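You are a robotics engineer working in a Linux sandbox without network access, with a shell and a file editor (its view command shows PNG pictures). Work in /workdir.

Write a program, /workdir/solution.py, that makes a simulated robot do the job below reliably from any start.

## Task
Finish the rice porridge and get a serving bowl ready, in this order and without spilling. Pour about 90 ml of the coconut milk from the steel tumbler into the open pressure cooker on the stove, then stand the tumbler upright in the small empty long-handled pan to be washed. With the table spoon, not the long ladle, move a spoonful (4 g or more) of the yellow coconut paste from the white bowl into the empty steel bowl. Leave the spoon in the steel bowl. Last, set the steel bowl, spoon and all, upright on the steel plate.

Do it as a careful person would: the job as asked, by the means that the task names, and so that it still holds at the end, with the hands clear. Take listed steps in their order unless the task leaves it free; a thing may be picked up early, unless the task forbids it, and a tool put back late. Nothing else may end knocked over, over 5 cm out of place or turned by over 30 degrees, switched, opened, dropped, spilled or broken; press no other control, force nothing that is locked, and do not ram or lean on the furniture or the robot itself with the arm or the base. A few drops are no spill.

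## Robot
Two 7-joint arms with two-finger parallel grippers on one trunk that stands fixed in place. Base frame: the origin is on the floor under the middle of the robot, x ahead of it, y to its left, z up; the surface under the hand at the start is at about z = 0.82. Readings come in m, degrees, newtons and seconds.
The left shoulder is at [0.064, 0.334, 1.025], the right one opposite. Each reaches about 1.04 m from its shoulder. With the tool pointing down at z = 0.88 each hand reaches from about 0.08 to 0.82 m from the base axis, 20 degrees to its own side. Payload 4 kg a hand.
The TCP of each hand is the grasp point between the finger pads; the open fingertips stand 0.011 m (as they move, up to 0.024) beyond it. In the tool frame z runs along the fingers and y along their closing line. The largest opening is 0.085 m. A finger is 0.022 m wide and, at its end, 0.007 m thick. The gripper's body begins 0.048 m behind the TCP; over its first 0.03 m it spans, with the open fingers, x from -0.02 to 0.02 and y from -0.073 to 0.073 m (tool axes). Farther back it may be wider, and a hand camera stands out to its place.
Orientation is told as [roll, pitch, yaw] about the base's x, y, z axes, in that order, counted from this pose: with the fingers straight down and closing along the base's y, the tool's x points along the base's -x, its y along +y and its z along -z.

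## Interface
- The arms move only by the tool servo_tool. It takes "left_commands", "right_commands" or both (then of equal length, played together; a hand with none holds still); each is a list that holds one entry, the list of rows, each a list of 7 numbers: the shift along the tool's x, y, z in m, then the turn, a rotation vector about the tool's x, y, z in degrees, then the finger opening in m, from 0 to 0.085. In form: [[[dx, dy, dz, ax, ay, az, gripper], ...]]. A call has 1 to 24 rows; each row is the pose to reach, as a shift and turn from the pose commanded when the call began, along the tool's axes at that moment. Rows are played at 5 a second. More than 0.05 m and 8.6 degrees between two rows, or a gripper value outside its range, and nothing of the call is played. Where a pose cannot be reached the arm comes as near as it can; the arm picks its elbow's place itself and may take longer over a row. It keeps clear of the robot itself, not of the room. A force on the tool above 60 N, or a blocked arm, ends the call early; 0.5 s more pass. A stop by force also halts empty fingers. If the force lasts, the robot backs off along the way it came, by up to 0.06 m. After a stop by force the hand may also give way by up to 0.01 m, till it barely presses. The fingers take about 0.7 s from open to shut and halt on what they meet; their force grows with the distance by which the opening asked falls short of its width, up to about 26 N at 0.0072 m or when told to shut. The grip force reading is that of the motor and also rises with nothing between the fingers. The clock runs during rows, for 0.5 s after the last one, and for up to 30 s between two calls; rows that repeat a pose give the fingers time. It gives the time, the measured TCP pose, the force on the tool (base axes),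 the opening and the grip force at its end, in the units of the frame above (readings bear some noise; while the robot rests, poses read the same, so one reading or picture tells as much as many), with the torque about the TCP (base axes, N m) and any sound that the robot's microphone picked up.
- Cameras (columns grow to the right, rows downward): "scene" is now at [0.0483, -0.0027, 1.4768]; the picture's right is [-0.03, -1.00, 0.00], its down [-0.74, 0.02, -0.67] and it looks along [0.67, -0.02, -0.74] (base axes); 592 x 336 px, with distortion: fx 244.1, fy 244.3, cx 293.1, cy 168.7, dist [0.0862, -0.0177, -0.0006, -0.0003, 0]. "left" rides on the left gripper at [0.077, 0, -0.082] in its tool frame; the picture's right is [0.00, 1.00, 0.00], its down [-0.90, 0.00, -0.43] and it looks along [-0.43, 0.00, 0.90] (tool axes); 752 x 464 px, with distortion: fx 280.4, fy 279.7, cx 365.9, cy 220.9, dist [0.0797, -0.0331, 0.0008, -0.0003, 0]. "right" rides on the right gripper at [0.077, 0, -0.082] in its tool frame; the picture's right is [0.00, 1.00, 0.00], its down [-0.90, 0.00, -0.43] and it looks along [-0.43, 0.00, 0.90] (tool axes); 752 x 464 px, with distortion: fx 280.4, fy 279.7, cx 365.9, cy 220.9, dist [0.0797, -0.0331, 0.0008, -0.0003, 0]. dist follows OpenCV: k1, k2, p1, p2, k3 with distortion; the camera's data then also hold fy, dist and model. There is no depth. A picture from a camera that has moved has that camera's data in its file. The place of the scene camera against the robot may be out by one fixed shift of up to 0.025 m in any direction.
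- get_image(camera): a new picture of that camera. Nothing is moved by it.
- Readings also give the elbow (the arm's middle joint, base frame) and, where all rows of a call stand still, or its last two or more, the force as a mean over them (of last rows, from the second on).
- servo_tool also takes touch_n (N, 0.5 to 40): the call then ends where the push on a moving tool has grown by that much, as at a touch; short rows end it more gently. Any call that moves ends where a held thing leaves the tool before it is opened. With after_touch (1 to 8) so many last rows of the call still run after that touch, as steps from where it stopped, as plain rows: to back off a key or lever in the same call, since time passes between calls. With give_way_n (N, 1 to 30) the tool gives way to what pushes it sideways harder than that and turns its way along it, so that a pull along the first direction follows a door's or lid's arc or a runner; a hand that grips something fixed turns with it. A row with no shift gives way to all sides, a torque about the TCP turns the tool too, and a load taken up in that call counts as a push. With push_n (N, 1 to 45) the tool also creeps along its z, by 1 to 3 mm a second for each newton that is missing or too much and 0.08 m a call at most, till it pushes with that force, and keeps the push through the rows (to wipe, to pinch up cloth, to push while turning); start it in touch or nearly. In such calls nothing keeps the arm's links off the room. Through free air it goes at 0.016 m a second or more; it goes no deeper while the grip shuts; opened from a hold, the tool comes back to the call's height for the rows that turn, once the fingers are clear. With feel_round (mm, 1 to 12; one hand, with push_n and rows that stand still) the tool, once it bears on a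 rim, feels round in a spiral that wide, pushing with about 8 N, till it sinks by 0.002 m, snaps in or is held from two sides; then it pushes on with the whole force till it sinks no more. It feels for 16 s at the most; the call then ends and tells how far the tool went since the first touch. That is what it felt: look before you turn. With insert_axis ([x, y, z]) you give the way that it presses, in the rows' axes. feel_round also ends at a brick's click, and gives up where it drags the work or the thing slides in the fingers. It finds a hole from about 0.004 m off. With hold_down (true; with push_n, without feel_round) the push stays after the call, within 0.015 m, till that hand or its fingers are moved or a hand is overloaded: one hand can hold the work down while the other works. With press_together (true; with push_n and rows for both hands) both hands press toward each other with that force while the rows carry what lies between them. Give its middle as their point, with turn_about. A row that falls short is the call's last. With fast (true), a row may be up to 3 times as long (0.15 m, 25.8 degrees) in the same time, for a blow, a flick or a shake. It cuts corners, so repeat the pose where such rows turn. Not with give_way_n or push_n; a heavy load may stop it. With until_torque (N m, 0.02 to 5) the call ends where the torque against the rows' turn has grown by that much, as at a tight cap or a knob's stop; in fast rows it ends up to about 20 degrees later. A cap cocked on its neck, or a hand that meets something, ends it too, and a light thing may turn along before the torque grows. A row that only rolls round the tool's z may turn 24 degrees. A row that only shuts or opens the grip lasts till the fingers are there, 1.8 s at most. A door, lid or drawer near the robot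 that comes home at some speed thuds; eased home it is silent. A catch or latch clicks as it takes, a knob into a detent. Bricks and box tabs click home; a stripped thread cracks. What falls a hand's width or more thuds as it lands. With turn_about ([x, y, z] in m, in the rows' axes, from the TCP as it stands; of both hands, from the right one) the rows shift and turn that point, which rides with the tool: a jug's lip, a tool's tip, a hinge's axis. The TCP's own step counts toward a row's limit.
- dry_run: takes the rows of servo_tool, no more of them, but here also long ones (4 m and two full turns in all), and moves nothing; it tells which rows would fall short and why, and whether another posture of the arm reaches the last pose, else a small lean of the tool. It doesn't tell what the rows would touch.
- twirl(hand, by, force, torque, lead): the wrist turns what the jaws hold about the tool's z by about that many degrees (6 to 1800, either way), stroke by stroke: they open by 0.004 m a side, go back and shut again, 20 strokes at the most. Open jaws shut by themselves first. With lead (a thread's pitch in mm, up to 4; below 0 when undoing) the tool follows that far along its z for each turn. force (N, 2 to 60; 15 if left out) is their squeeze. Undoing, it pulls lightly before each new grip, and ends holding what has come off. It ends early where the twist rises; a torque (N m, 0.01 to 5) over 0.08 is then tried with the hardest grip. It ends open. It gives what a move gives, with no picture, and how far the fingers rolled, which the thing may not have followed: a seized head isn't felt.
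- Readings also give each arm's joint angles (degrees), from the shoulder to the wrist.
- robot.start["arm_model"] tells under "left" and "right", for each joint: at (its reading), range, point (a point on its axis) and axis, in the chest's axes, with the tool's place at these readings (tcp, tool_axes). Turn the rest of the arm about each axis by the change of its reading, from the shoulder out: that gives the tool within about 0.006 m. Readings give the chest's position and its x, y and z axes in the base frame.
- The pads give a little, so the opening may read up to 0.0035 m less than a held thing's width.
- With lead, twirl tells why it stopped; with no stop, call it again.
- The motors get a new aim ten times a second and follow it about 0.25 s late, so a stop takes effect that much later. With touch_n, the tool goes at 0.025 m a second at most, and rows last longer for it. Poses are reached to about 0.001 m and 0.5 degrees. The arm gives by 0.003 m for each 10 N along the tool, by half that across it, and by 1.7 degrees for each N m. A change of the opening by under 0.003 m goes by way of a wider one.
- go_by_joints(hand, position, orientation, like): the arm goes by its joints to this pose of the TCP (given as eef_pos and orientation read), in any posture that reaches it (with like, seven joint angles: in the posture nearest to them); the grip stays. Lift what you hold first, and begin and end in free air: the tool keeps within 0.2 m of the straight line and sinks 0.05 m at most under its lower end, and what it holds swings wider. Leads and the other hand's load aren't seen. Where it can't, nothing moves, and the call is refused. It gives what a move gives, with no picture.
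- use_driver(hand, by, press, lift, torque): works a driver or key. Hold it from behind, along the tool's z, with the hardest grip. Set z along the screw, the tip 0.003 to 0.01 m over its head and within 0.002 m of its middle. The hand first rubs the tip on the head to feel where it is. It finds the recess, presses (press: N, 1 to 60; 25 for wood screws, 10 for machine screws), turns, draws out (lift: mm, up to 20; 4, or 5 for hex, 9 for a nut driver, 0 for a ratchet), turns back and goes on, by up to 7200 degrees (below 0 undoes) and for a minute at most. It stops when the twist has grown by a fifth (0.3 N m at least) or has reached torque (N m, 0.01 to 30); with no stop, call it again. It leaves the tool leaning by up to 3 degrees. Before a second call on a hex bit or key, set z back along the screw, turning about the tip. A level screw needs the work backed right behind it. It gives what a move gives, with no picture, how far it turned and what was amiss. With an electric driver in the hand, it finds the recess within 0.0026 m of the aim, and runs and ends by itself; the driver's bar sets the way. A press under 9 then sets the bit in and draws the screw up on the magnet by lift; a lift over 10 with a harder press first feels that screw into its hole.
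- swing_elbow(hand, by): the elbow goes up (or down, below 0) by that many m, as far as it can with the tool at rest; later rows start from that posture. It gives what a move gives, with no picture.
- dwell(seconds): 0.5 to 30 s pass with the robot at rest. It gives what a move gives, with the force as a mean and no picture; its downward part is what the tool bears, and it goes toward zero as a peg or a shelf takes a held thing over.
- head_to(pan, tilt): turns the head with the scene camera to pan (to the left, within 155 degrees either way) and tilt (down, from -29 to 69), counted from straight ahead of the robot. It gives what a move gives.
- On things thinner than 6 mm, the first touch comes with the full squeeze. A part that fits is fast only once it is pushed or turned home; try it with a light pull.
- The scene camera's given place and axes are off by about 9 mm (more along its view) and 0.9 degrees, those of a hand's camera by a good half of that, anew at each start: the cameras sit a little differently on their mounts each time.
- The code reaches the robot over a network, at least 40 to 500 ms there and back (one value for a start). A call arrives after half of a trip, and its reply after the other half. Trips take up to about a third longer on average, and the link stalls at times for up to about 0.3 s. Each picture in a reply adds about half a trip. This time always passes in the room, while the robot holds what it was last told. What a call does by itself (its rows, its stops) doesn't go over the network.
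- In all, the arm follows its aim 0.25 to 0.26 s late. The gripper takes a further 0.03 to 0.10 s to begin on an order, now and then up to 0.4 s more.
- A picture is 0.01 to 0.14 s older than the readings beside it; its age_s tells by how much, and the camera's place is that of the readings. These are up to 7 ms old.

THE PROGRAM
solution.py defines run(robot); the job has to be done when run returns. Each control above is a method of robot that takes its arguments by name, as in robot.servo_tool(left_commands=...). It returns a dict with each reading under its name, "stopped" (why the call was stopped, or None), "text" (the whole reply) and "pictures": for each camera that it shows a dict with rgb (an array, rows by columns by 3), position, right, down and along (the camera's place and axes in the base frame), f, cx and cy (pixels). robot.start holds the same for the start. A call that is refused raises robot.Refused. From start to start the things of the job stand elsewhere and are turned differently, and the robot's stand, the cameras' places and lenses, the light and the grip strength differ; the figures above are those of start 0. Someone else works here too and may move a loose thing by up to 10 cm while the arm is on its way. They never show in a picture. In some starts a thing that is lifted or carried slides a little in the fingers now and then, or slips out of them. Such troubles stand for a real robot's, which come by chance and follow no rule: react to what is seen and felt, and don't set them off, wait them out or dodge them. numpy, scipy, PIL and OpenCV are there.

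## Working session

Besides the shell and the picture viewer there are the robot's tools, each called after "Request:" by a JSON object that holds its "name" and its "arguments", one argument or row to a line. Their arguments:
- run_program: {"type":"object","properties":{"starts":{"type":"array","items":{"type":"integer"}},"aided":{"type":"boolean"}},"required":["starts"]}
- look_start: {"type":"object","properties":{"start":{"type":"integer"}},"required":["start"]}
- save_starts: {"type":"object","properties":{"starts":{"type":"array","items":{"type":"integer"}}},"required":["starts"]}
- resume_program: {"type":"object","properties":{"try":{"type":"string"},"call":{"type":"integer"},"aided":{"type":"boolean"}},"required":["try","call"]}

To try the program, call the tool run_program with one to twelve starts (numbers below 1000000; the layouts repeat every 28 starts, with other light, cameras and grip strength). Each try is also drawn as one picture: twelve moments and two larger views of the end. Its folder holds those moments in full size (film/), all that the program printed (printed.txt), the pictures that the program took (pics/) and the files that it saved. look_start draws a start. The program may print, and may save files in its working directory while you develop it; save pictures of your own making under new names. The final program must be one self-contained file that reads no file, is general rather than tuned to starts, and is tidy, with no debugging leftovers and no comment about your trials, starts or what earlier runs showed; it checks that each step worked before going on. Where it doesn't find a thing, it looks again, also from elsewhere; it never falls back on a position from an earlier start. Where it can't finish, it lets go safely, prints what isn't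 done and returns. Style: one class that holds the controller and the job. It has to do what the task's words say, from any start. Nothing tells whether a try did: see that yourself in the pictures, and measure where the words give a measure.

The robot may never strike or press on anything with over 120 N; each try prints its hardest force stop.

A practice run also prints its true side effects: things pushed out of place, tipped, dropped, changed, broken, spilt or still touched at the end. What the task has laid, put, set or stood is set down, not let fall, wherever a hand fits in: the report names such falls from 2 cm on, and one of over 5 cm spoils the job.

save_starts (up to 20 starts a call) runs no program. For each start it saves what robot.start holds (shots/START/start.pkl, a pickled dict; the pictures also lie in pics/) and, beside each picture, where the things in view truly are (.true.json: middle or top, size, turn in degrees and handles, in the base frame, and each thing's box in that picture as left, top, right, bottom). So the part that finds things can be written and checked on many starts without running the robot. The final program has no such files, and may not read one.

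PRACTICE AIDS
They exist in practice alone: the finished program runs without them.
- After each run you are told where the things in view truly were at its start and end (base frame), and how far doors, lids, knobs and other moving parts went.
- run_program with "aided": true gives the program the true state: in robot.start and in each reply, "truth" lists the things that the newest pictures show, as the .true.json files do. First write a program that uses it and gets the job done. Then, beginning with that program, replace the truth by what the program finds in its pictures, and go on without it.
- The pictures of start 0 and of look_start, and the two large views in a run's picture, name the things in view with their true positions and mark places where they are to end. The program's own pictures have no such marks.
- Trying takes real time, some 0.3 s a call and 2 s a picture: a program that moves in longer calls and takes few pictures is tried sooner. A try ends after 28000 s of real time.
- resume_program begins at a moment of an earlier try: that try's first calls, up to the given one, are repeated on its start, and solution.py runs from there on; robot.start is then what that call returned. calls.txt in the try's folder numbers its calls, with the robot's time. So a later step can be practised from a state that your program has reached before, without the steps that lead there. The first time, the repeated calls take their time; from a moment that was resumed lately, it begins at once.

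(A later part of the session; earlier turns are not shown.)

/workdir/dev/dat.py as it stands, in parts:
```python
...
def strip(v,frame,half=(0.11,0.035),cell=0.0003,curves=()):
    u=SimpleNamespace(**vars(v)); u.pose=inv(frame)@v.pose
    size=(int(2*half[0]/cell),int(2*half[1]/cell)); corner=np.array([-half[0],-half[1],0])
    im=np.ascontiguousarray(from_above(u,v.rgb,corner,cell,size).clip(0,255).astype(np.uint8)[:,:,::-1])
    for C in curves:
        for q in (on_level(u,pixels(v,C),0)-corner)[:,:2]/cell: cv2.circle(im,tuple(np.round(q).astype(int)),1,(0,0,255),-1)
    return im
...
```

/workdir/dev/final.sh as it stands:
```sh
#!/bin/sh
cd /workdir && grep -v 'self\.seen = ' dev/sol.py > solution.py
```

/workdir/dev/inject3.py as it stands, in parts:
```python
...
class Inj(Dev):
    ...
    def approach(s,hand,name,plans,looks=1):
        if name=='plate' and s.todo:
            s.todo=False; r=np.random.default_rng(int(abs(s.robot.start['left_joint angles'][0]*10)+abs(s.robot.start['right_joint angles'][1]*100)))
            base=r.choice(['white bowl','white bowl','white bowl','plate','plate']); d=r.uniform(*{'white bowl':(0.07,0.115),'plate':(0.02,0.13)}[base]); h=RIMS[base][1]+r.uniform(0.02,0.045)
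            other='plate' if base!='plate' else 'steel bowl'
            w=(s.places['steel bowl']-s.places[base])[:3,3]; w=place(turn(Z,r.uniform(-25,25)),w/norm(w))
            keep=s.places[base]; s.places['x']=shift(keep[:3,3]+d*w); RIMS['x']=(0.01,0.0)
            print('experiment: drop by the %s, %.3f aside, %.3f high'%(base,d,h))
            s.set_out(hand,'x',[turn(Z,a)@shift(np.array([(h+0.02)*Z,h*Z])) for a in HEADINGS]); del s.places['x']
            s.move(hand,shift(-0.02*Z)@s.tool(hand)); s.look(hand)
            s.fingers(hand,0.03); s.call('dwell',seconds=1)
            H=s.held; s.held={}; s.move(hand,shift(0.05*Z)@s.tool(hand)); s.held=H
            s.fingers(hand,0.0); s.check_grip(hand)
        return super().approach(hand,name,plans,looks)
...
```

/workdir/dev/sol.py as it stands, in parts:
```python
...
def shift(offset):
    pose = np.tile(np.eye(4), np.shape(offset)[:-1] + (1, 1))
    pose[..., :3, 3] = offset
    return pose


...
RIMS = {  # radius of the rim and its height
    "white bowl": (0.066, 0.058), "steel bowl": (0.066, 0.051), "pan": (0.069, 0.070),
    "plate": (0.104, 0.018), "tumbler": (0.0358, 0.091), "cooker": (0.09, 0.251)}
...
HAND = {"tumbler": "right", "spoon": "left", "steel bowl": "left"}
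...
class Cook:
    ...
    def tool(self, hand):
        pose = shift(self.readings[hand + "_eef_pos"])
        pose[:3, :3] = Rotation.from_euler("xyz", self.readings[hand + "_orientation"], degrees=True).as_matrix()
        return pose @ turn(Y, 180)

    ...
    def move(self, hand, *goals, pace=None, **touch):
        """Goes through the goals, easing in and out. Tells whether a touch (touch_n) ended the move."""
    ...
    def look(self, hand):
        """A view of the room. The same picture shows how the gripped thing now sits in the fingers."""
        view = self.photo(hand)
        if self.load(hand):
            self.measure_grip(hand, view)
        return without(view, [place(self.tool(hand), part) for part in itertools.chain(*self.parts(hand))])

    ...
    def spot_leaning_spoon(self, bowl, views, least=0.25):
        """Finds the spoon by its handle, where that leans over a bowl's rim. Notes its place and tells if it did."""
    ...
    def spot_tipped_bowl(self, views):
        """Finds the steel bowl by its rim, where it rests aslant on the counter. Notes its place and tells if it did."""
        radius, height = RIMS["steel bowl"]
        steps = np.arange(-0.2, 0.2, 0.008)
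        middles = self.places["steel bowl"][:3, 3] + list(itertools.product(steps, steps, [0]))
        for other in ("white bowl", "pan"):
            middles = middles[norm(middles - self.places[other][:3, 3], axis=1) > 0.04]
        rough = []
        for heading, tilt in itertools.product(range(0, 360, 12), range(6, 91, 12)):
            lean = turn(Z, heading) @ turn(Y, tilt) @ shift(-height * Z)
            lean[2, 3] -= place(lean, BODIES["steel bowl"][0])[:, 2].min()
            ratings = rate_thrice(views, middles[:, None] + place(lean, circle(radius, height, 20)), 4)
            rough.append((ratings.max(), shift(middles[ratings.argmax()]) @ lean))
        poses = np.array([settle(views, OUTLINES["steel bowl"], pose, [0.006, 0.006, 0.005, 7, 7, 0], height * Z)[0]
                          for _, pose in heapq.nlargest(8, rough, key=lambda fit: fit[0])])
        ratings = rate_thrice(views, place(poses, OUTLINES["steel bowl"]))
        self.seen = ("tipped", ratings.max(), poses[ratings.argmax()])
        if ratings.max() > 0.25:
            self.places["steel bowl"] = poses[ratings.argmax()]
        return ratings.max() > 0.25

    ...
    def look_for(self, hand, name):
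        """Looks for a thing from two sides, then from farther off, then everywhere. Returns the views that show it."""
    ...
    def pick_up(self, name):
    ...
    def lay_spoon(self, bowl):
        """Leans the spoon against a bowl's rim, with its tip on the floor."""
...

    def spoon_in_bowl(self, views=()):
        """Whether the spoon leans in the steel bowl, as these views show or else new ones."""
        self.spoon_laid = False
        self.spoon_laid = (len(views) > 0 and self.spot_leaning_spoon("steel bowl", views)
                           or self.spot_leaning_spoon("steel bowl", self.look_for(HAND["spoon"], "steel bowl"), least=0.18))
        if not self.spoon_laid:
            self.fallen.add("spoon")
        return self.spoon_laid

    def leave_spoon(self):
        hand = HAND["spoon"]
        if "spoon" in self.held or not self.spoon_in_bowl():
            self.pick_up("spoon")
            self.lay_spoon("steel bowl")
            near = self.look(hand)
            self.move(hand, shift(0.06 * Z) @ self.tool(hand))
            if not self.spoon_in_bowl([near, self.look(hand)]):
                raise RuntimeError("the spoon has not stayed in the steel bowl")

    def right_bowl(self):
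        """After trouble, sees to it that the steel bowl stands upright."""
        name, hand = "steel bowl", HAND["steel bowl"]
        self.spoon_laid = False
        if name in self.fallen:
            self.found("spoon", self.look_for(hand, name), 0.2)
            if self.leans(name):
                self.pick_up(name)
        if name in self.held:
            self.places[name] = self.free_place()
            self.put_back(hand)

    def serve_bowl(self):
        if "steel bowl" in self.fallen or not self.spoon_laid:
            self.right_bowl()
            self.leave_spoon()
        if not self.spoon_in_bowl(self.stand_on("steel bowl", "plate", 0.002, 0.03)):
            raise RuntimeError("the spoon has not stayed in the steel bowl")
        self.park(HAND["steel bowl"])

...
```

Request:
{"name": "run_program", "arguments": {
  "starts": [100,101,102,103,104,105],
  "aided": true
}}

```text
start 100: the program ran to its end; ended at 344 s after 186 calls; force stops 0; side effects: none; picture: runs/032_start100/film.png
truly, at the start (base frame, m): tumbler of coconut milk middle [0.629, -0.083, 0.866], turned -116.0 degrees; pressure cooker middle [0.893, -0.042, 1.003], turned -90.0 degrees; milk pan middle [0.619, -0.522, 0.869], turned -125.0 degrees; spoon middle [0.387, 0.114, 0.829], turned 86.0 degrees; white bowl of coconut paste middle [0.59, 0.05, 0.85], turned -90.0 degrees; steel bowl middle [0.52, 0.442, 0.845], turned 166.0 degrees; steel plate top [0.403, -0.158, 0.821], turned 89.0 degrees; steel plate middle [0.403, -0.158, 0.83], turned 89.0 degrees
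truly, at the end (base frame, m): tumbler of coconut milk middle [0.629, -0.083, 0.866], turned -116.0 degrees; pressure cooker middle [0.893, -0.042, 1.003], turned -90.0 degrees; milk pan middle [0.619, -0.522, 0.869], turned -125.0 degrees; spoon middle [0.375, -0.119, 0.868], turned -64.0 degrees; white bowl of coconut paste middle [0.59, 0.05, 0.85], turned -90.0 degrees; steel bowl middle [0.402, -0.159, 0.849], turned 25.0 degrees; steel plate top [0.403, -0.158, 0.821], turned 88.0 degrees; ladle middle [0.418, -0.727, 0.825], turned -89.0 degrees; top left drawer unit drawer middle [0.564, 0.687, 0.708], slid to 0.0 (shut 0.0, open 0.475); onion middle [0.53, -0.98, 0.859], turned -90.0 degrees; right burner knob middle [0.766, -0.391, 0.873], turned to 0.0 degrees (shut 0.0, open 180.0)
truly, parts that move: top left drawer unit drawer slides from 0 (shut) to 475 (open) mm: 0 at the start, 0 to 0 on the way, 0 at the end; right burner knob turns from 0 (shut) to 180 (open) degrees: 0 at the start, 0 to 0 on the way, 0 at the end; lighter button slides from 0 (shut) to 14 (open) mm: -0 at the start, -0 to -0 on the way, -0 at the end; left burner knob turns from 0 (shut) to 180 (open) degrees: 0 at the start, 0 to 0 on the way, 0 at the end; left pot cupboard door turns from 0 (shut) to 108 (open) degrees: 0 at the start, 0 to 0 on the way, 0 at the end; right pot cupboard door turns from 0 (shut) to 108 (open) degrees: 0 at the start, 0 to 0 on the way, 0 at the end; second left drawer unit drawer slides from 0 (shut) to 475 (open) mm: 0 at the start, 0 to 0 on the way, 0 at the end
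Moved about 12 g of coconut paste.
experiment: drop by the plate, 0.041 aside, 0.043 high
Trouble: the steel bowl has slipped out of the fingers.
The job is done.

start 101: the program ran to its end; ended at 411 s after 182 calls; force stops 0; side effects: none; picture: runs/032_start101/film.png
truly, at the start (base frame, m): tumbler of coconut milk middle [0.696, -0.041, 0.866], turned 66.0 degrees; pressure cooker middle [0.893, 0.008, 1.003], turned -90.0 degrees; milk pan middle [0.665, -0.329, 0.869], turned -96.0 degrees; spoon middle [0.411, 0.373, 0.829], turned -105.0 degrees; white bowl of coconut paste middle [0.575, 0.114, 0.85], turned -175.0 degrees; steel bowl middle [0.586, 0.303, 0.845], turned -177.0 degrees; steel plate top [0.403, -0.096, 0.821], turned -87.0 degrees; right burner knob middle [0.766, -0.341, 0.873], turned to 0.0 degrees (shut 0.0, open 180.0); steel plate middle [0.403, -0.096, 0.83], turned -87.0 degrees; lighter button middle [0.817, -0.182, 0.916], slid to -0.0 (shut 0.0, open 0.014); ladle middle [0.418, -0.677, 0.825], turned -89.0 degrees
truly, at the end (base frame, m): tumbler of coconut milk middle [0.696, -0.041, 0.866], turned 66.0 degrees; pressure cooker middle [0.893, 0.008, 1.003], turned -90.0 degrees; milk pan middle [0.665, -0.329, 0.869], turned -96.0 degrees; spoon middle [0.396, -0.04, 0.87], turned -76.0 degrees; white bowl of coconut paste middle [0.575, 0.114, 0.85], turned -175.0 degrees; steel bowl middle [0.404, -0.097, 0.849], turned -146.0 degrees; steel plate top [0.403, -0.096, 0.821], turned -87.0 degrees; ladle middle [0.418, -0.677, 0.825], turned -89.0 degrees; onion middle [0.53, -0.93, 0.859], turned -90.0 degrees; top left drawer unit drawer middle [0.564, 0.737, 0.708], slid to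 0.0 (shut 0.0, open 0.475); garlic bulb middle [0.56, -1.0, 0.846], turned -50.0 degrees
truly, parts that move: right burner knob turns from 0 (shut) to 180 (open) degrees: 0 at the start, 0 to 0 on the way, 0 at the end; lighter button slides from 0 (shut) to 14 (open) mm: -0 at the start, -0 to -0 on the way, -0 at the end; top left drawer unit drawer slides from 0 (shut) to 475 (open) mm: 0 at the start, 0 to 0 on the way, 0 at the end; left burner knob turns from 0 (shut) to 180 (open) degrees: 0 at the start, 0 to 0 on the way, 0 at the end; left pot cupboard door turns from 0 (shut) to 108 (open) degrees: 0 at the start, 0 to 0 on the way, 0 at the end; second left drawer unit drawer slides from 0 (shut) to 475 (open) mm: 0 at the start, 0 to 0 on the way, 0 at the end; right pot cupboard door turns from 0 (shut) to 108 (open) degrees: 0 at the start, 0 to 0 on the way, 0 at the end
Moved about 11 g of coconut paste.
experiment: drop by the plate, 0.109 aside, 0.049 high
Trouble: the steel bowl has slipped out of the fingers.
The job is done.

start 102: the program ran to its end; ended at 376 s after 193 calls; force stops 0; side effects: none; picture: runs/032_start102/film.png
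truly, at the start (base frame, m): tumbler of coconut milk middle [0.464, 0.041, 0.866], turned -8.0 degrees; pressure cooker middle [0.843, 0.008, 1.003], turned -90.0 degrees; milk pan middle [0.587, -0.355, 0.869], turned -90.0 degrees; spoon middle [0.369, 0.032, 0.829], turned -96.0 degrees; white bowl of coconut paste middle [0.512, 0.216, 0.85], turned 163.0 degrees; steel bowl middle [0.347, 0.406, 0.845], turned -119.0 degrees; steel plate top [0.374, -0.23, 0.821], turned -96.0 degrees; steel plate middle [0.374, -0.23, 0.83], turned -96.0 degrees; ladle middle [0.368, -0.677, 0.825], turned -89.0 degrees; right burner knob middle [0.716, -0.341, 0.873], turned to 0.0 degrees (shut 0.0, open 180.0)
truly, at the end (base frame, m): tumbler of coconut milk middle [0.464, 0.041, 0.866], turned -8.0 degrees; pressure cooker middle [0.843, 0.008, 1.003], turned -90.0 degrees; milk pan middle [0.587, -0.355, 0.869], turned -90.0 degrees; spoon middle [0.326, -0.186, 0.873], turned -45.0 degrees; white bowl of coconut paste middle [0.512, 0.216, 0.85], turned 163.0 degrees; steel bowl middle [0.375, -0.23, 0.849], turned -104.0 degrees; steel plate top [0.374, -0.23, 0.821], turned -96.0 degrees; ladle middle [0.368, -0.677, 0.825], turned -89.0 degrees; onion middle [0.48, -0.93, 0.859], turned -90.0 degrees; top left drawer unit drawer middle [0.514, 0.737, 0.708], slid to 0.0 (shut 0.0, open 0.475); right burner knob middle [0.716, -0.341, 0.873], turned to 0.0 degrees (shut 0.0, open 180.0); garlic bulb middle [0.51, -1.0, 0.846], turned -50.0 degrees
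truly, parts that move: right burner knob turns from 0 (shut) to 180 (open) degrees: 0 at the start, 0 to 0 on the way, 0 at the end; top left drawer unit drawer slides from 0 (shut) to 475 (open) mm: 0 at the start, 0 to 0 on the way, 0 at the end; left burner knob turns from 0 (shut) to 180 (open) degrees: 0 at the start, 0 to 0 on the way, 0 at the end; lighter button slides from 0 (shut) to 14 (open) mm: -0 at the start, -0 to -0 on the way, -0 at the end; right pot cupboard door turns from 0 (shut) to 108 (open) degrees: 0 at the start, 0 to 0 on the way, 0 at the end; left pot cupboard door turns from 0 (shut) to 108 (open) degrees: 0 at the start, 0 to 0 on the way, 0 at the end; second left drawer unit drawer slides from 0 (shut) to 475 (open) mm: 0 at the start, 0 to 0 on the way, 0 at the end
Moved about 12 g of coconut paste.
experiment: drop by the plate, 0.129 aside, 0.043 high
Trouble: the steel bowl has slipped out of the fingers.
The job is done.

start 103: the program ran to its end; ended at 406 s after 188 calls; force stops 0; side effects: none; picture: runs/032_start103/film.png
truly, at the start (base frame, m): tumbler of coconut milk middle [0.6, -0.079, 0.866], turned 73.0 degrees; pressure cooker middle [0.843, 0.008, 1.003], turned -90.0 degrees; milk pan middle [0.587, -0.355, 0.869], turned -90.0 degrees; spoon middle [0.352, 0.09, 0.829], turned 126.0 degrees; white bowl of coconut paste middle [0.523, 0.076, 0.85], turned 112.0 degrees; steel bowl middle [0.433, 0.433, 0.845], turned -164.0 degrees; steel plate top [0.4, -0.14, 0.821], turned -90.0 degrees; right burner knob middle [0.716, -0.341, 0.873], turned to 0.0 degrees (shut 0.0, open 180.0); lighter button middle [0.767, -0.182, 0.916], slid to -0.0 (shut 0.0, open 0.014); steel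 plate middle [0.4, -0.14, 0.83], turned -90.0 degrees; gas lighter middle [0.855, -0.189, 0.915], turned -94.0 degrees; ladle middle [0.368, -0.677, 0.825], turned -89.0 degrees
truly, at the end (base frame, m): tumbler of coconut milk middle [0.6, -0.079, 0.866], turned 73.0 degrees; pressure cooker middle [0.843, 0.008, 1.003], turned -90.0 degrees; milk pan middle [0.587, -0.355, 0.869], turned -90.0 degrees; spoon middle [0.408, -0.074, 0.873], turned -88.0 degrees; white bowl of coconut paste middle [0.523, 0.076, 0.85], turned 112.0 degrees; steel bowl middle [0.4, -0.14, 0.849], turned 23.0 degrees; steel plate top [0.4, -0.14, 0.821], turned -90.0 degrees; ladle middle [0.368, -0.677, 0.825], turned -89.0 degrees; onion middle [0.48, -0.93, 0.859], turned -90.0 degrees; top left drawer unit drawer middle [0.514, 0.737, 0.708], slid to 0.0 (shut 0.0, open 0.475); right burner knob middle [0.716, -0.341, 0.873], turned to 0.0 degrees (shut 0.0, open 180.0); garlic bulb middle [0.51, -1.0, 0.846], turned -50.0 degrees
truly, parts that move: right burner knob turns from 0 (shut) to 180 (open) degrees: 0 at the start, 0 to 0 on the way, 0 at the end; lighter button slides from 0 (shut) to 14 (open) mm: -0 at the start, -0 to -0 on the way, -0 at the end; top left drawer unit drawer slides from 0 (shut) to 475 (open) mm: 0 at the start, 0 to 0 on the way, 0 at the end; left burner knob turns from 0 (shut) to 180 (open) degrees: 0 at the start, 0 to 0 on the way, 0 at the end; right pot cupboard door turns from 0 (shut) to 108 (open) degrees: 0 at the start, 0 to 0 on the way, 0 at the end; left pot cupboard door turns from 0 (shut) to 108 (open) degrees: 0 at the start, 0 to 0 on the way, 0 at the end; second left drawer unit drawer slides from 0 (shut) to 475 (open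) mm: 0 at the start, 0 to 0 on the way, 0 at the end
Moved about 10 g of coconut paste.
experiment: drop by the white bowl, 0.084 aside, 0.079 high
Trouble: the steel bowl has slipped out of the fingers.
The job is done.

start 104: the program ran to its end; ended at 372 s after 194 calls; force stops 0; side effects: none; picture: runs/032_start104/film.png
truly, at the start (base frame, m): tumbler of coconut milk middle [0.661, 0.046, 0.866], turned 167.0 degrees; pressure cooker middle [0.843, 0.008, 1.003], turned -90.0 degrees; milk pan middle [0.615, -0.396, 0.869], turned -99.0 degrees; spoon middle [0.345, 0.118, 0.829], turned 82.0 degrees; white bowl of coconut paste middle [0.468, -0.045, 0.85], turned -79.0 degrees; steel bowl middle [0.445, 0.382, 0.845], turned -129.0 degrees; steel plate top [0.366, -0.283, 0.821], turned -98.0 degrees; steel plate middle [0.366, -0.283, 0.83], turned -98.0 degrees; ladle middle [0.368, -0.677, 0.825], turned -89.0 degrees; right burner knob middle [0.716, -0.341, 0.873], turned to 0.0 degrees (shut 0.0, open 180.0)
truly, at the end (base frame, m): tumbler of coconut milk middle [0.661, 0.046, 0.866], turned 167.0 degrees; pressure cooker middle [0.843, 0.008, 1.003], turned -90.0 degrees; milk pan middle [0.615, -0.396, 0.869], turned -99.0 degrees; spoon middle [0.423, -0.248, 0.874], turned -132.0 degrees; white bowl of coconut paste middle [0.468, -0.045, 0.85], turned -79.0 degrees; steel bowl middle [0.365, -0.283, 0.849], turned -5.0 degrees; steel plate top [0.366, -0.283, 0.821], turned -98.0 degrees; ladle middle [0.368, -0.677, 0.825], turned -89.0 degrees; onion middle [0.48, -0.93, 0.859], turned -90.0 degrees; top left drawer unit drawer middle [0.514, 0.737, 0.708], slid to 0.0 (shut 0.0, open 0.475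); right burner knob middle [0.716, -0.341, 0.873], turned to 0.0 degrees (shut 0.0, open 180.0); garlic bulb middle [0.51, -1.0, 0.846], turned -50.0 degrees
truly, parts that move: right burner knob turns from 0 (shut) to 180 (open) degrees: 0 at the start, 0 to 0 on the way, 0 at the end; top left drawer unit drawer slides from 0 (shut) to 475 (open) mm: 0 at the start, 0 to 0 on the way, 0 at the end; left burner knob turns from 0 (shut) to 180 (open) degrees: 0 at the start, 0 to 0 on the way, 0 at the end; lighter button slides from 0 (shut) to 14 (open) mm: -0 at the start, -0 to -0 on the way, -0 at the end; right pot cupboard door turns from 0 (shut) to 108 (open) degrees: 0 at the start, 0 to 0 on the way, 0 at the end; left pot cupboard door turns from 0 (shut) to 108 (open) degrees: 0 at the start, 0 to 0 on the way, 0 at the end; second left drawer unit drawer slides from 0 (shut) to 475 (open) mm: 0 at the start, 0 to 0 on the way, 0 at the end; left store cupboard door turns from 0 (shut) to 108 (open) degrees: 0 at the start, 0 to 0 on the way, 0 at the end
Moved about 11 g of coconut paste.
experiment: drop by the white bowl, 0.087 aside, 0.087 high
Trouble: the steel bowl has slipped out of the fingers.
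The job is done.

start 105: the program ran to its end; ended at 448 s after 186 calls; force stops 0; side effects: none; picture: runs/032_start105/film.png
truly, at the start (base frame, m): tumbler of coconut milk middle [0.693, 0.061, 0.866], turned -37.0 degrees; pressure cooker middle [0.893, 0.008, 1.003], turned -90.0 degrees; milk pan middle [0.666, -0.436, 0.869], turned -82.0 degrees; spoon middle [0.387, 0.228, 0.829], turned 75.0 degrees; white bowl of coconut paste middle [0.533, 0.069, 0.85], turned -75.0 degrees; steel bowl middle [0.584, 0.456, 0.845], turned -50.0 degrees; steel plate top [0.42, -0.241, 0.821], turned -105.0 degrees; steel plate middle [0.42, -0.241, 0.83], turned -105.0 degrees; ladle middle [0.418, -0.677, 0.825], turned -89.0 degrees
truly, at the end (base frame, m): tumbler of coconut milk middle [0.693, 0.061, 0.866], turned -37.0 degrees; pressure cooker middle [0.893, 0.008, 1.003], turned -90.0 degrees; milk pan middle [0.666, -0.436, 0.869], turned -82.0 degrees; spoon middle [0.432, -0.298, 0.871], turned 79.0 degrees; white bowl of coconut paste middle [0.533, 0.069, 0.85], turned -75.0 degrees; steel bowl middle [0.421, -0.241, 0.849], turned -75.0 degrees; steel plate top [0.42, -0.241, 0.821], turned -105.0 degrees; ladle middle [0.418, -0.677, 0.825], turned -89.0 degrees; onion middle [0.53, -0.93, 0.859], turned -90.0 degrees; top left drawer unit drawer middle [0.564, 0.737, 0.708], slid to 0.0 (shut 0.0, open 0.475); garlic bulb middle [0.56, -1.0, 0.846], turned -50.0 degrees
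truly, parts that move: top left drawer unit drawer slides from 0 (shut) to 475 (open) mm: 0 at the start, 0 to 0 on the way, 0 at the end; left burner knob turns from 0 (shut) to 180 (open) degrees: 0 at the start, 0 to 0 on the way, 0 at the end; right burner knob turns from 0 (shut) to 180 (open) degrees: 0 at the start, 0 to 0 on the way, 0 at the end; lighter button slides from 0 (shut) to 14 (open) mm: -0 at the start, -0 to -0 on the way, -0 at the end; left pot cupboard door turns from 0 (shut) to 108 (open) degrees: 0 at the start, 0 to 0 on the way, 0 at the end; right pot cupboard door turns from 0 (shut) to 108 (open) degrees: 0 at the start, 0 to 0 on the way, 0 at the end; second left drawer unit drawer slides from 0 (shut) to 475 (open) mm: 0 at the start, 0 to 0 on the way, 0 at the end; left store cupboard door turns from 0 (shut) to 108 (open) degrees: 0 at the start, 0 to 0 on the way, 0 at the end
Moved about 14 g of coconut paste.
experiment: drop by the plate, 0.093 aside, 0.044 high
Trouble: the steel bowl has slipped out of the fingers.
The job is done.
```

```bash
cd /workdir && cp dev/final_v6.py solution.py; python3 - <<'E'
import glob,re
for f in sorted(glob.glob('runs/032*/log.txt')):
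    print('#',f); L=open(f).read().split('TROUBLE')[1:] 
    for l in 'TROUBLE'.join(L).split('\n')[1:]:
        if re.search('tipped|False|TROUBLE|spot spoon|grip steel|spot steel bowl [24]|near [1-9]',l): print('  ',re.sub(' +',' ',l.strip())[:130])
E
```

```text
# runs/032_start100/log.txt
   spot steel bowl 2 0.13 False 0.36 [ 0.391 -0.124] 0 err [-2.319 -1.519] yaw 11
   spot steel bowl 4 0.25 False 0.40 [ 0.393 -0.124] 0 err [-0.319 -1.519] yaw 11
   tipped 4 True 0.28 [ 0.391 -0.121 0.826] axis [ 0.033 -0.005 0.999] true tilt 0 err [-1.303 0.494 1.58 ] 13 s
   spot spoon 4 0.2 False 0.36 [0.259 0.136] 100 err [-116.677 210.562] yaw -78
   laid white bowl 4 False 0.09 yaw 174 true -78 25 err [269.086 164.016 12.229]
   spot steel bowl 2 0.13 False 0.43 [ 0.393 -0.123] 0 err [-0.137 -1.376] yaw 11
   spot steel bowl 4 0.25 False 0.45 [ 0.393 -0.123] 0 err [-0.137 -1.376] yaw 11
   tipped 4 True 0.28 [ 0.391 -0.123 0.824] axis [0.018 0.061 0.998] true tilt 0 err [-1.089 0.369 0.03 ] 13 s
   spot steel bowl 2 0.13 False 0.41 [ 0.391 -0.123] 0 err [-1.543 -1.157] yaw 11
   spot steel bowl 4 0.25 False 0.43 [ 0.391 -0.123] 0 err [-1.543 -1.157] yaw 11
   tipped 4 True 0.28 [ 0.391 -0.122 0.824] axis [0.018 0.002 1. ] true tilt 0 err [-1.476 0.112 0.479] 12 s
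   grip steel bowl [-0.798 0.8 4.018] [-0. -2. -0.] w 0.0066 err [1.734 1.548 2.645] tilt 2/2
   grip steel bowl [ 0.128 -0.45 0.032] [-0. 0.75 0. ] w 0.0066 err [1.707 1.439 2.773] tilt 2/1
   spot steel bowl 2 0.015 False 0.35 [ 0.399 -0.16 ] 0 err [-2.638 -1.156] yaw 25
   spot steel bowl 2 0.015 True 0.35 [ 0.401 -0.158] -70 err [-1.048 0.664] yaw 25
# runs/032_start101/log.txt
   spot steel bowl 2 0.13 False 0.59 [0.575 0.114] 0 err [102.924 112.305] yaw 157
   spot steel bowl 4 0.25 False 0.43 [0.479 0.01 ] 0 err [6.924 8.305] yaw 157
   tipped 4 True 0.35 [ 0.464 -0.005 0.838] axis [0.289 0.348 0.892] true tilt 25 err [-1.283 1.339 2.293] 14 s
   spot spoon 4 0.2 False 0.31 [0.542 0.048] 180 err [29.363 -0.594] yaw -126
   laid white bowl 4 False 0.15 yaw 89 true -126 17 err [27.623 14.428 -0.109]
   laid steel bowl 4 False 0.16 yaw -93 true -126 17 err [ -2.147 14.449 -21.494]
   spot steel bowl 2 0.13 False 0.58 [0.576 0.113] 0 err [103.503 110.643] yaw 157
   spot steel bowl 4 0.25 False 0.42 [0.48 0.009] 0 err [7.503 6.643] yaw 157
   tipped 4 True 0.35 [ 0.464 -0.006 0.838] axis [0.277 0.358 0.892] true tilt 25 err [-1.166 1.298 2.093] 14 s
   grip steel bowl [-0.328 -1.9 -2.166] [-0. 2. -0.] w 0.0057 err [-1.906 -0.22 0.326] tilt 24/25
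   spot steel bowl 2 0.13 True 0.74 [0.409 0.374] 34 err [-1.198 0.748] yaw -55
   grip steel bowl [-3.4 -3.2 -0. ] [ 0. 0. -0.] w 0.0037 err [ 0.753 -1.345 -0.285] tilt 0/0
   grip steel bowl [ 0. -0.8 -0. ] [-0. 0. 0.] w 0.0037 err [-2.557 -1.692 -0.09 ] tilt 1/0
   spot steel bowl 2 0.015 True 0.42 [ 0.404 -0.097] -70 err [ 0.322 -0.427] yaw -146
# runs/032_start102/log.txt
   spot steel bowl 2 0.13 False 0.40 [ 0.396 -0.097] 0 err [-1.228 8.102] yaw -146
   spot steel bowl 4 0.25 False 0.43 [ 0.6 -0.295] 0 err [ 202.772 -189.898] yaw -146
   tipped 4 True 0.37 [ 0.397 -0.117 0.836] axis [-0.001 0.432 0.902] true tilt 24 err [-0.276 -0.82 0.772] 13 s
   spot spoon 4 0.2 False 0.33 [0.277 0.1 ] 100 err [-111.814 125.504] yaw -84
   laid white bowl 4 False 0.00 yaw 25 true -84 8 err [ 97.575 209.656 6.126]
   spot steel bowl 2 0.13 False 0.38 [ 0.395 -0.097] 0 err [-2.26 8.389] yaw -146
   spot steel bowl 4 0.25 False 0.39 [ 0.397 -0.097] 0 err [-0.26 8.389] yaw -146
   tipped 4 True 0.37 [ 0.398 -0.115 0.834] axis [-0.025 0.411 0.911] true tilt 24 err [ 0.096 0.145 -0.877] 14 s
   grip steel bowl [ 0.527 0.95 -1.014] [-0. -0.75 0. ] w 0.0044 err [ 0.462 -1.084 -0.383] tilt 25/25
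   278 go way near 3.9
   spot steel bowl 2 0.13 True 0.81 [0.348 0.404] -70 err [-0.022 -0.351] yaw -111
   grip steel bowl [ 9.429 -2.4 -11.453] [ 0. -3. -0.] w 0.0028 err [ 0.788 -1.417 -0.668] tilt 4/3
   grip steel bowl [-0. -0.25 -0.6 ] [ 0. -0. -0.] w 0.0028 err [ 0.152 -1.087 -1.088] tilt 1/0
   spot steel bowl 2 0.015 True 0.39 [ 0.375 -0.23 ] -60 err [-0.132 0.288] yaw -104
   laid steel bowl 2 False 0.20 yaw -43 true -45 28 err [-0.509 -1.723 -4.236]
   laid steel bowl 2 False 0.20 yaw -43 true -45 28 err [-0.509 -1.723 -4.236]
   spot steel bowl 2 0.13 True 0.39 [ 0.375 -0.231] -60 err [-0.012 -1.262] yaw -104
# runs/032_start103/log.txt
   spot steel bowl 2 0.13 False 0.50 [0.525 0.074] 0 err [ 56.712 -92.967] yaw 72
   spot steel bowl 4 0.25 False 0.58 [0.525 0.072] 0 err [ 56.712 -94.967] yaw 72
   tipped 4 True 0.43 [0.481 0.152 0.852] axis [-0.488 0.583 0.649] true tilt 50 err [ 0.694 -0.749 0.989] 13 s
   spot spoon 4 0.2 False 0.32 [0.399 0.204] -20 err [ 6.066 -2.398] yaw -19
   laid white bowl 4 False 0.14 yaw -63 true -19 2 err [132.589 -62.883 44.417]
   spot steel bowl 2 0.13 False 0.47 [0.525 0.074] 0 err [ 56.889 -93.331] yaw 72
   spot steel bowl 4 0.25 False 0.55 [0.525 0.072] 0 err [ 56.889 -95.331] yaw 72
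   tipped 4 True 0.43 [0.481 0.152 0.851] axis [-0.488 0.576 0.656] true tilt 50 err [ 0.4 -0.476 0.793] 13 s
   grip steel bowl [-0.075 -0.15 0.007] [ 0. -0.75 0. ] w 0.0028 err [ 0.276 -0.469 0.421] tilt 51/50
   312 go way near 2.4
   spot steel bowl 2 0.13 True 0.77 [0.431 0.43 ] -30 err [-0.945 0.228] yaw 106
   grip steel bowl [-2.4 -0.1 0.6] [-0. -0. -0.] w 0.0052 err [ 0.926 -1.421 0.118] tilt 1/0
   grip steel bowl [ 2.861 0.65 -3.357] [-0. -4.25 0. ] w 0.0037 err [-0.565 -1.065 -1.695] tilt 5/4
   spot steel bowl 2 0.015 True 0.49 [ 0.401 -0.141] -80 err [ 0.998 -1.09 ] yaw 23
# runs/032_start104/log.txt
   spot steel bowl 2 0.13 False 0.49 [ 0.468 -0.049] 0 err [ 45.66 -102.847] yaw 90
   spot steel bowl 4 0.25 False 0.57 [ 0.47 -0.051] 0 err [ 47.66 -104.847] yaw 90
   tipped 4 True 0.42 [0.429 0.041 0.844] axis [-0.357 0.52 0.776] true tilt 40 err [-1.438 0.088 -0.257] 13 s
   spot spoon 4 0.2 True 0.39 [0.36 0.113] -33 err [ 0.544 -3.469] yaw -34
   spot steel bowl 2 0.13 False 0.47 [ 0.467 -0.049] 0 err [ 45.486 -102.922] yaw 90
   spot steel bowl 4 0.25 False 0.53 [ 0.469 -0.051] 0 err [ 47.486 -104.922] yaw 90
   tipped 4 True 0.43 [0.43 0.042 0.845] axis [-0.374 0.507 0.777] true tilt 40 err [-1.476 0.335 -0.058] 13 s
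   grip steel bowl [-0.086 -2.75 -1.595] [-0. -0.75 -0. ] w 0.0057 err [-2.609 -1.092 -1.274] tilt 40/39
   spot steel bowl 2 0.13 True 0.79 [0.444 0.383] -30 err [-2.544 -0.013] yaw 145
   grip steel bowl [ 0.759 0.85 -0.561] [ 0. 1.25 -0. ] w 0.0027 err [ 0.046 -0.212 -1.713] tilt 1/1
   grip steel bowl [ 1.453 -0.7 -0.585] [ 0. -1.25 -0. ] w 0.0027 err [-0.589 -0.694 -2.117] tilt 2/1
   spot steel bowl 2 0.015 True 0.43 [ 0.364 -0.283] -140 err [-1.291 0.232] yaw -5
   laid steel bowl 2 False 0.24 yaw -132 true -132 29 err [-0.784 -0.821 -3.044]
   laid steel bowl 2 False 0.24 yaw -132 true -132 29 err [-0.784 -0.821 -3.044]
   spot steel bowl 2 0.13 True 0.37 [ 0.362 -0.284] -140 err [-2.611 -0.738] yaw -5
# runs/032_start105/log.txt
   spot steel bowl 2 0.13 False 0.26 [ 0.435 -0.176] 0 err [ -3.475 -11.258] yaw -147
   spot steel bowl 4 0.25 False 0.32 [0.509 0.076] 0 err [ 70.525 240.742] yaw -147
   tipped 4 True 0.38 [ 0.44 -0.155 0.838] axis [-0.107 -0.376 0.92 ] true tilt 24 err [-1.161 0.412 -1.29 ] 14 s
   spot spoon 4 0.2 False 0.28 [ 0.378 -0.243] 30 err [ -9.106 -19.712] yaw 28
   laid white bowl 4 False 0.18 yaw -157 true 28 17 err [206.192 281.215 13.123]
   spot steel bowl 2 0.13 False 0.26 [ 0.434 -0.175] 0 err [ -4.479 -10.182] yaw -147
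   spot steel bowl 4 0.25 False 0.35 [0.51 0.077] 0 err [ 71.521 241.818] yaw -147
   tipped 4 True 0.38 [ 0.44 -0.155 0.837] axis [-0.106 -0.375 0.921] true tilt 24 err [-0.869 0.485 -1.657] 13 s
   grip steel bowl [ 0.224 1.9 -2.327] [ 0. 3. -0.] w 0.0034 err [ 1.793 -2.427 -4.951] tilt 23/26
   335 go way near 4.8
   spot steel bowl 2 0.13 True 0.75 [0.581 0.449] 30 err [-2.207 -0.076] yaw 14
   grip steel bowl [-0.873 -1.7 1.601] [ 0. 1.25 -0. ] w 0.0056 err [-1.388 -1.736 -0.852] tilt 1/1
   grip steel bowl [ 1.941 -0.35 0.636] [ 0. -2. -0.] w 0.0056 err [-2.658 0.874 0.353] tilt 1/2
   spot steel bowl 2 0.015 True 0.46 [ 0.42 -0.242] -140 err [-1.221 -0.543] yaw -75
```

```bash
cd /workdir && python3 - <<'E'
s=open('dev/sol.py').read()
def rep(a,b,n=1):
    global s
    assert s.count(a)==n,(s.count(a),a); s=s.replace(a,b)
rep("ratings.max() > 0.25","ratings.max() > 0.22",2)
a=s.index('    def spoon_in_bowl'); b=s.index('    def right_bowl')
s=s[:a]+'''    def spoon_in_bowl(self, views=()):
        """Whether the spoon leans in the steel bowl, as these views show or else new ones."""
        self.spoon_laid = False
        self.spoon_laid = (len(views) > 0 and self.spot_leaning_spoon("steel bowl", views)
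                           or self.spot_leaning_spoon("steel bowl", self.look_for(HAND["spoon"], "steel bowl"), least=0.18))
        return self.spoon_laid

    def leave_spoon(self):
        hand = HAND["spoon"]
        if "spoon" not in (*self.held, *self.fallen):
            if self.spoon_in_bowl():
                return
            self.fallen.add("spoon")
        self.pick_up("spoon")
        self.lay_spoon("steel bowl")
        near = self.look(hand)
        self.move(hand, shift(0.06 * Z) @ self.tool(hand))
        if not self.spoon_in_bowl([near, self.look(hand)]):
            raise RuntimeError("the spoon has not stayed in the steel bowl")

'''+s[b:]
rep('''        if "steel bowl" in self.fallen or not self.spoon_laid:
            self.right_bowl()
            self.leave_spoon()
''','''        if "steel bowl" in self.fallen or not self.spoon_laid:
            self.right_bowl()
            self.leave_spoon()
        if "steel bowl" in self.fallen:  # even if it has landed on the plate, it has yet to be set down
            self.pick_up("steel bowl")
''')
open('dev/sol.py','w').write(s)
s=open('dev/inject3.py').read()
rep("base=r.choice(['white bowl','white bowl','white bowl','plate','plate']); d=r.uniform(*{'white bowl':(0.07,0.115),'plate':(0.02,0.13)}[base]); h=RIMS[base][1]+r.uniform(0.02,0.045)",
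    "base=r.choice(['white bowl']*5+['plate']); d=r.uniform(*{'white bowl':(0.062,0.1),'plate':(0.0,0.02)}[base]); h=RIMS[base][1]+r.uniform(0.04,0.055)")
open('dev/inject3.py','w').write(s)
E
cat > dev/rec.py <<'E'
import glob,re,sys
for f in sorted(glob.glob('/workdir/runs/%s*/log.txt'%sys.argv[1])):
    print('#',f.split('/')[-2]); L=open(f).read().split('TROUBLE')[1:] 
    for l in 'TROUBLE'.join(L).split('\n')[1:]:
        if re.search(sys.argv[2] if len(sys.argv)>2 else 'tipped|TROUBLE|spot spoon|grip s|near [1-9]|laid steel',l): print('  ',re.sub(' +',' ',l.strip())[:120])
E
cat dev/sol.py dev/log.py dev/inject3.py > solution.py; python3 -c "import ast;ast.parse(open('solution.py').read())"
```

```text
(no output)
```

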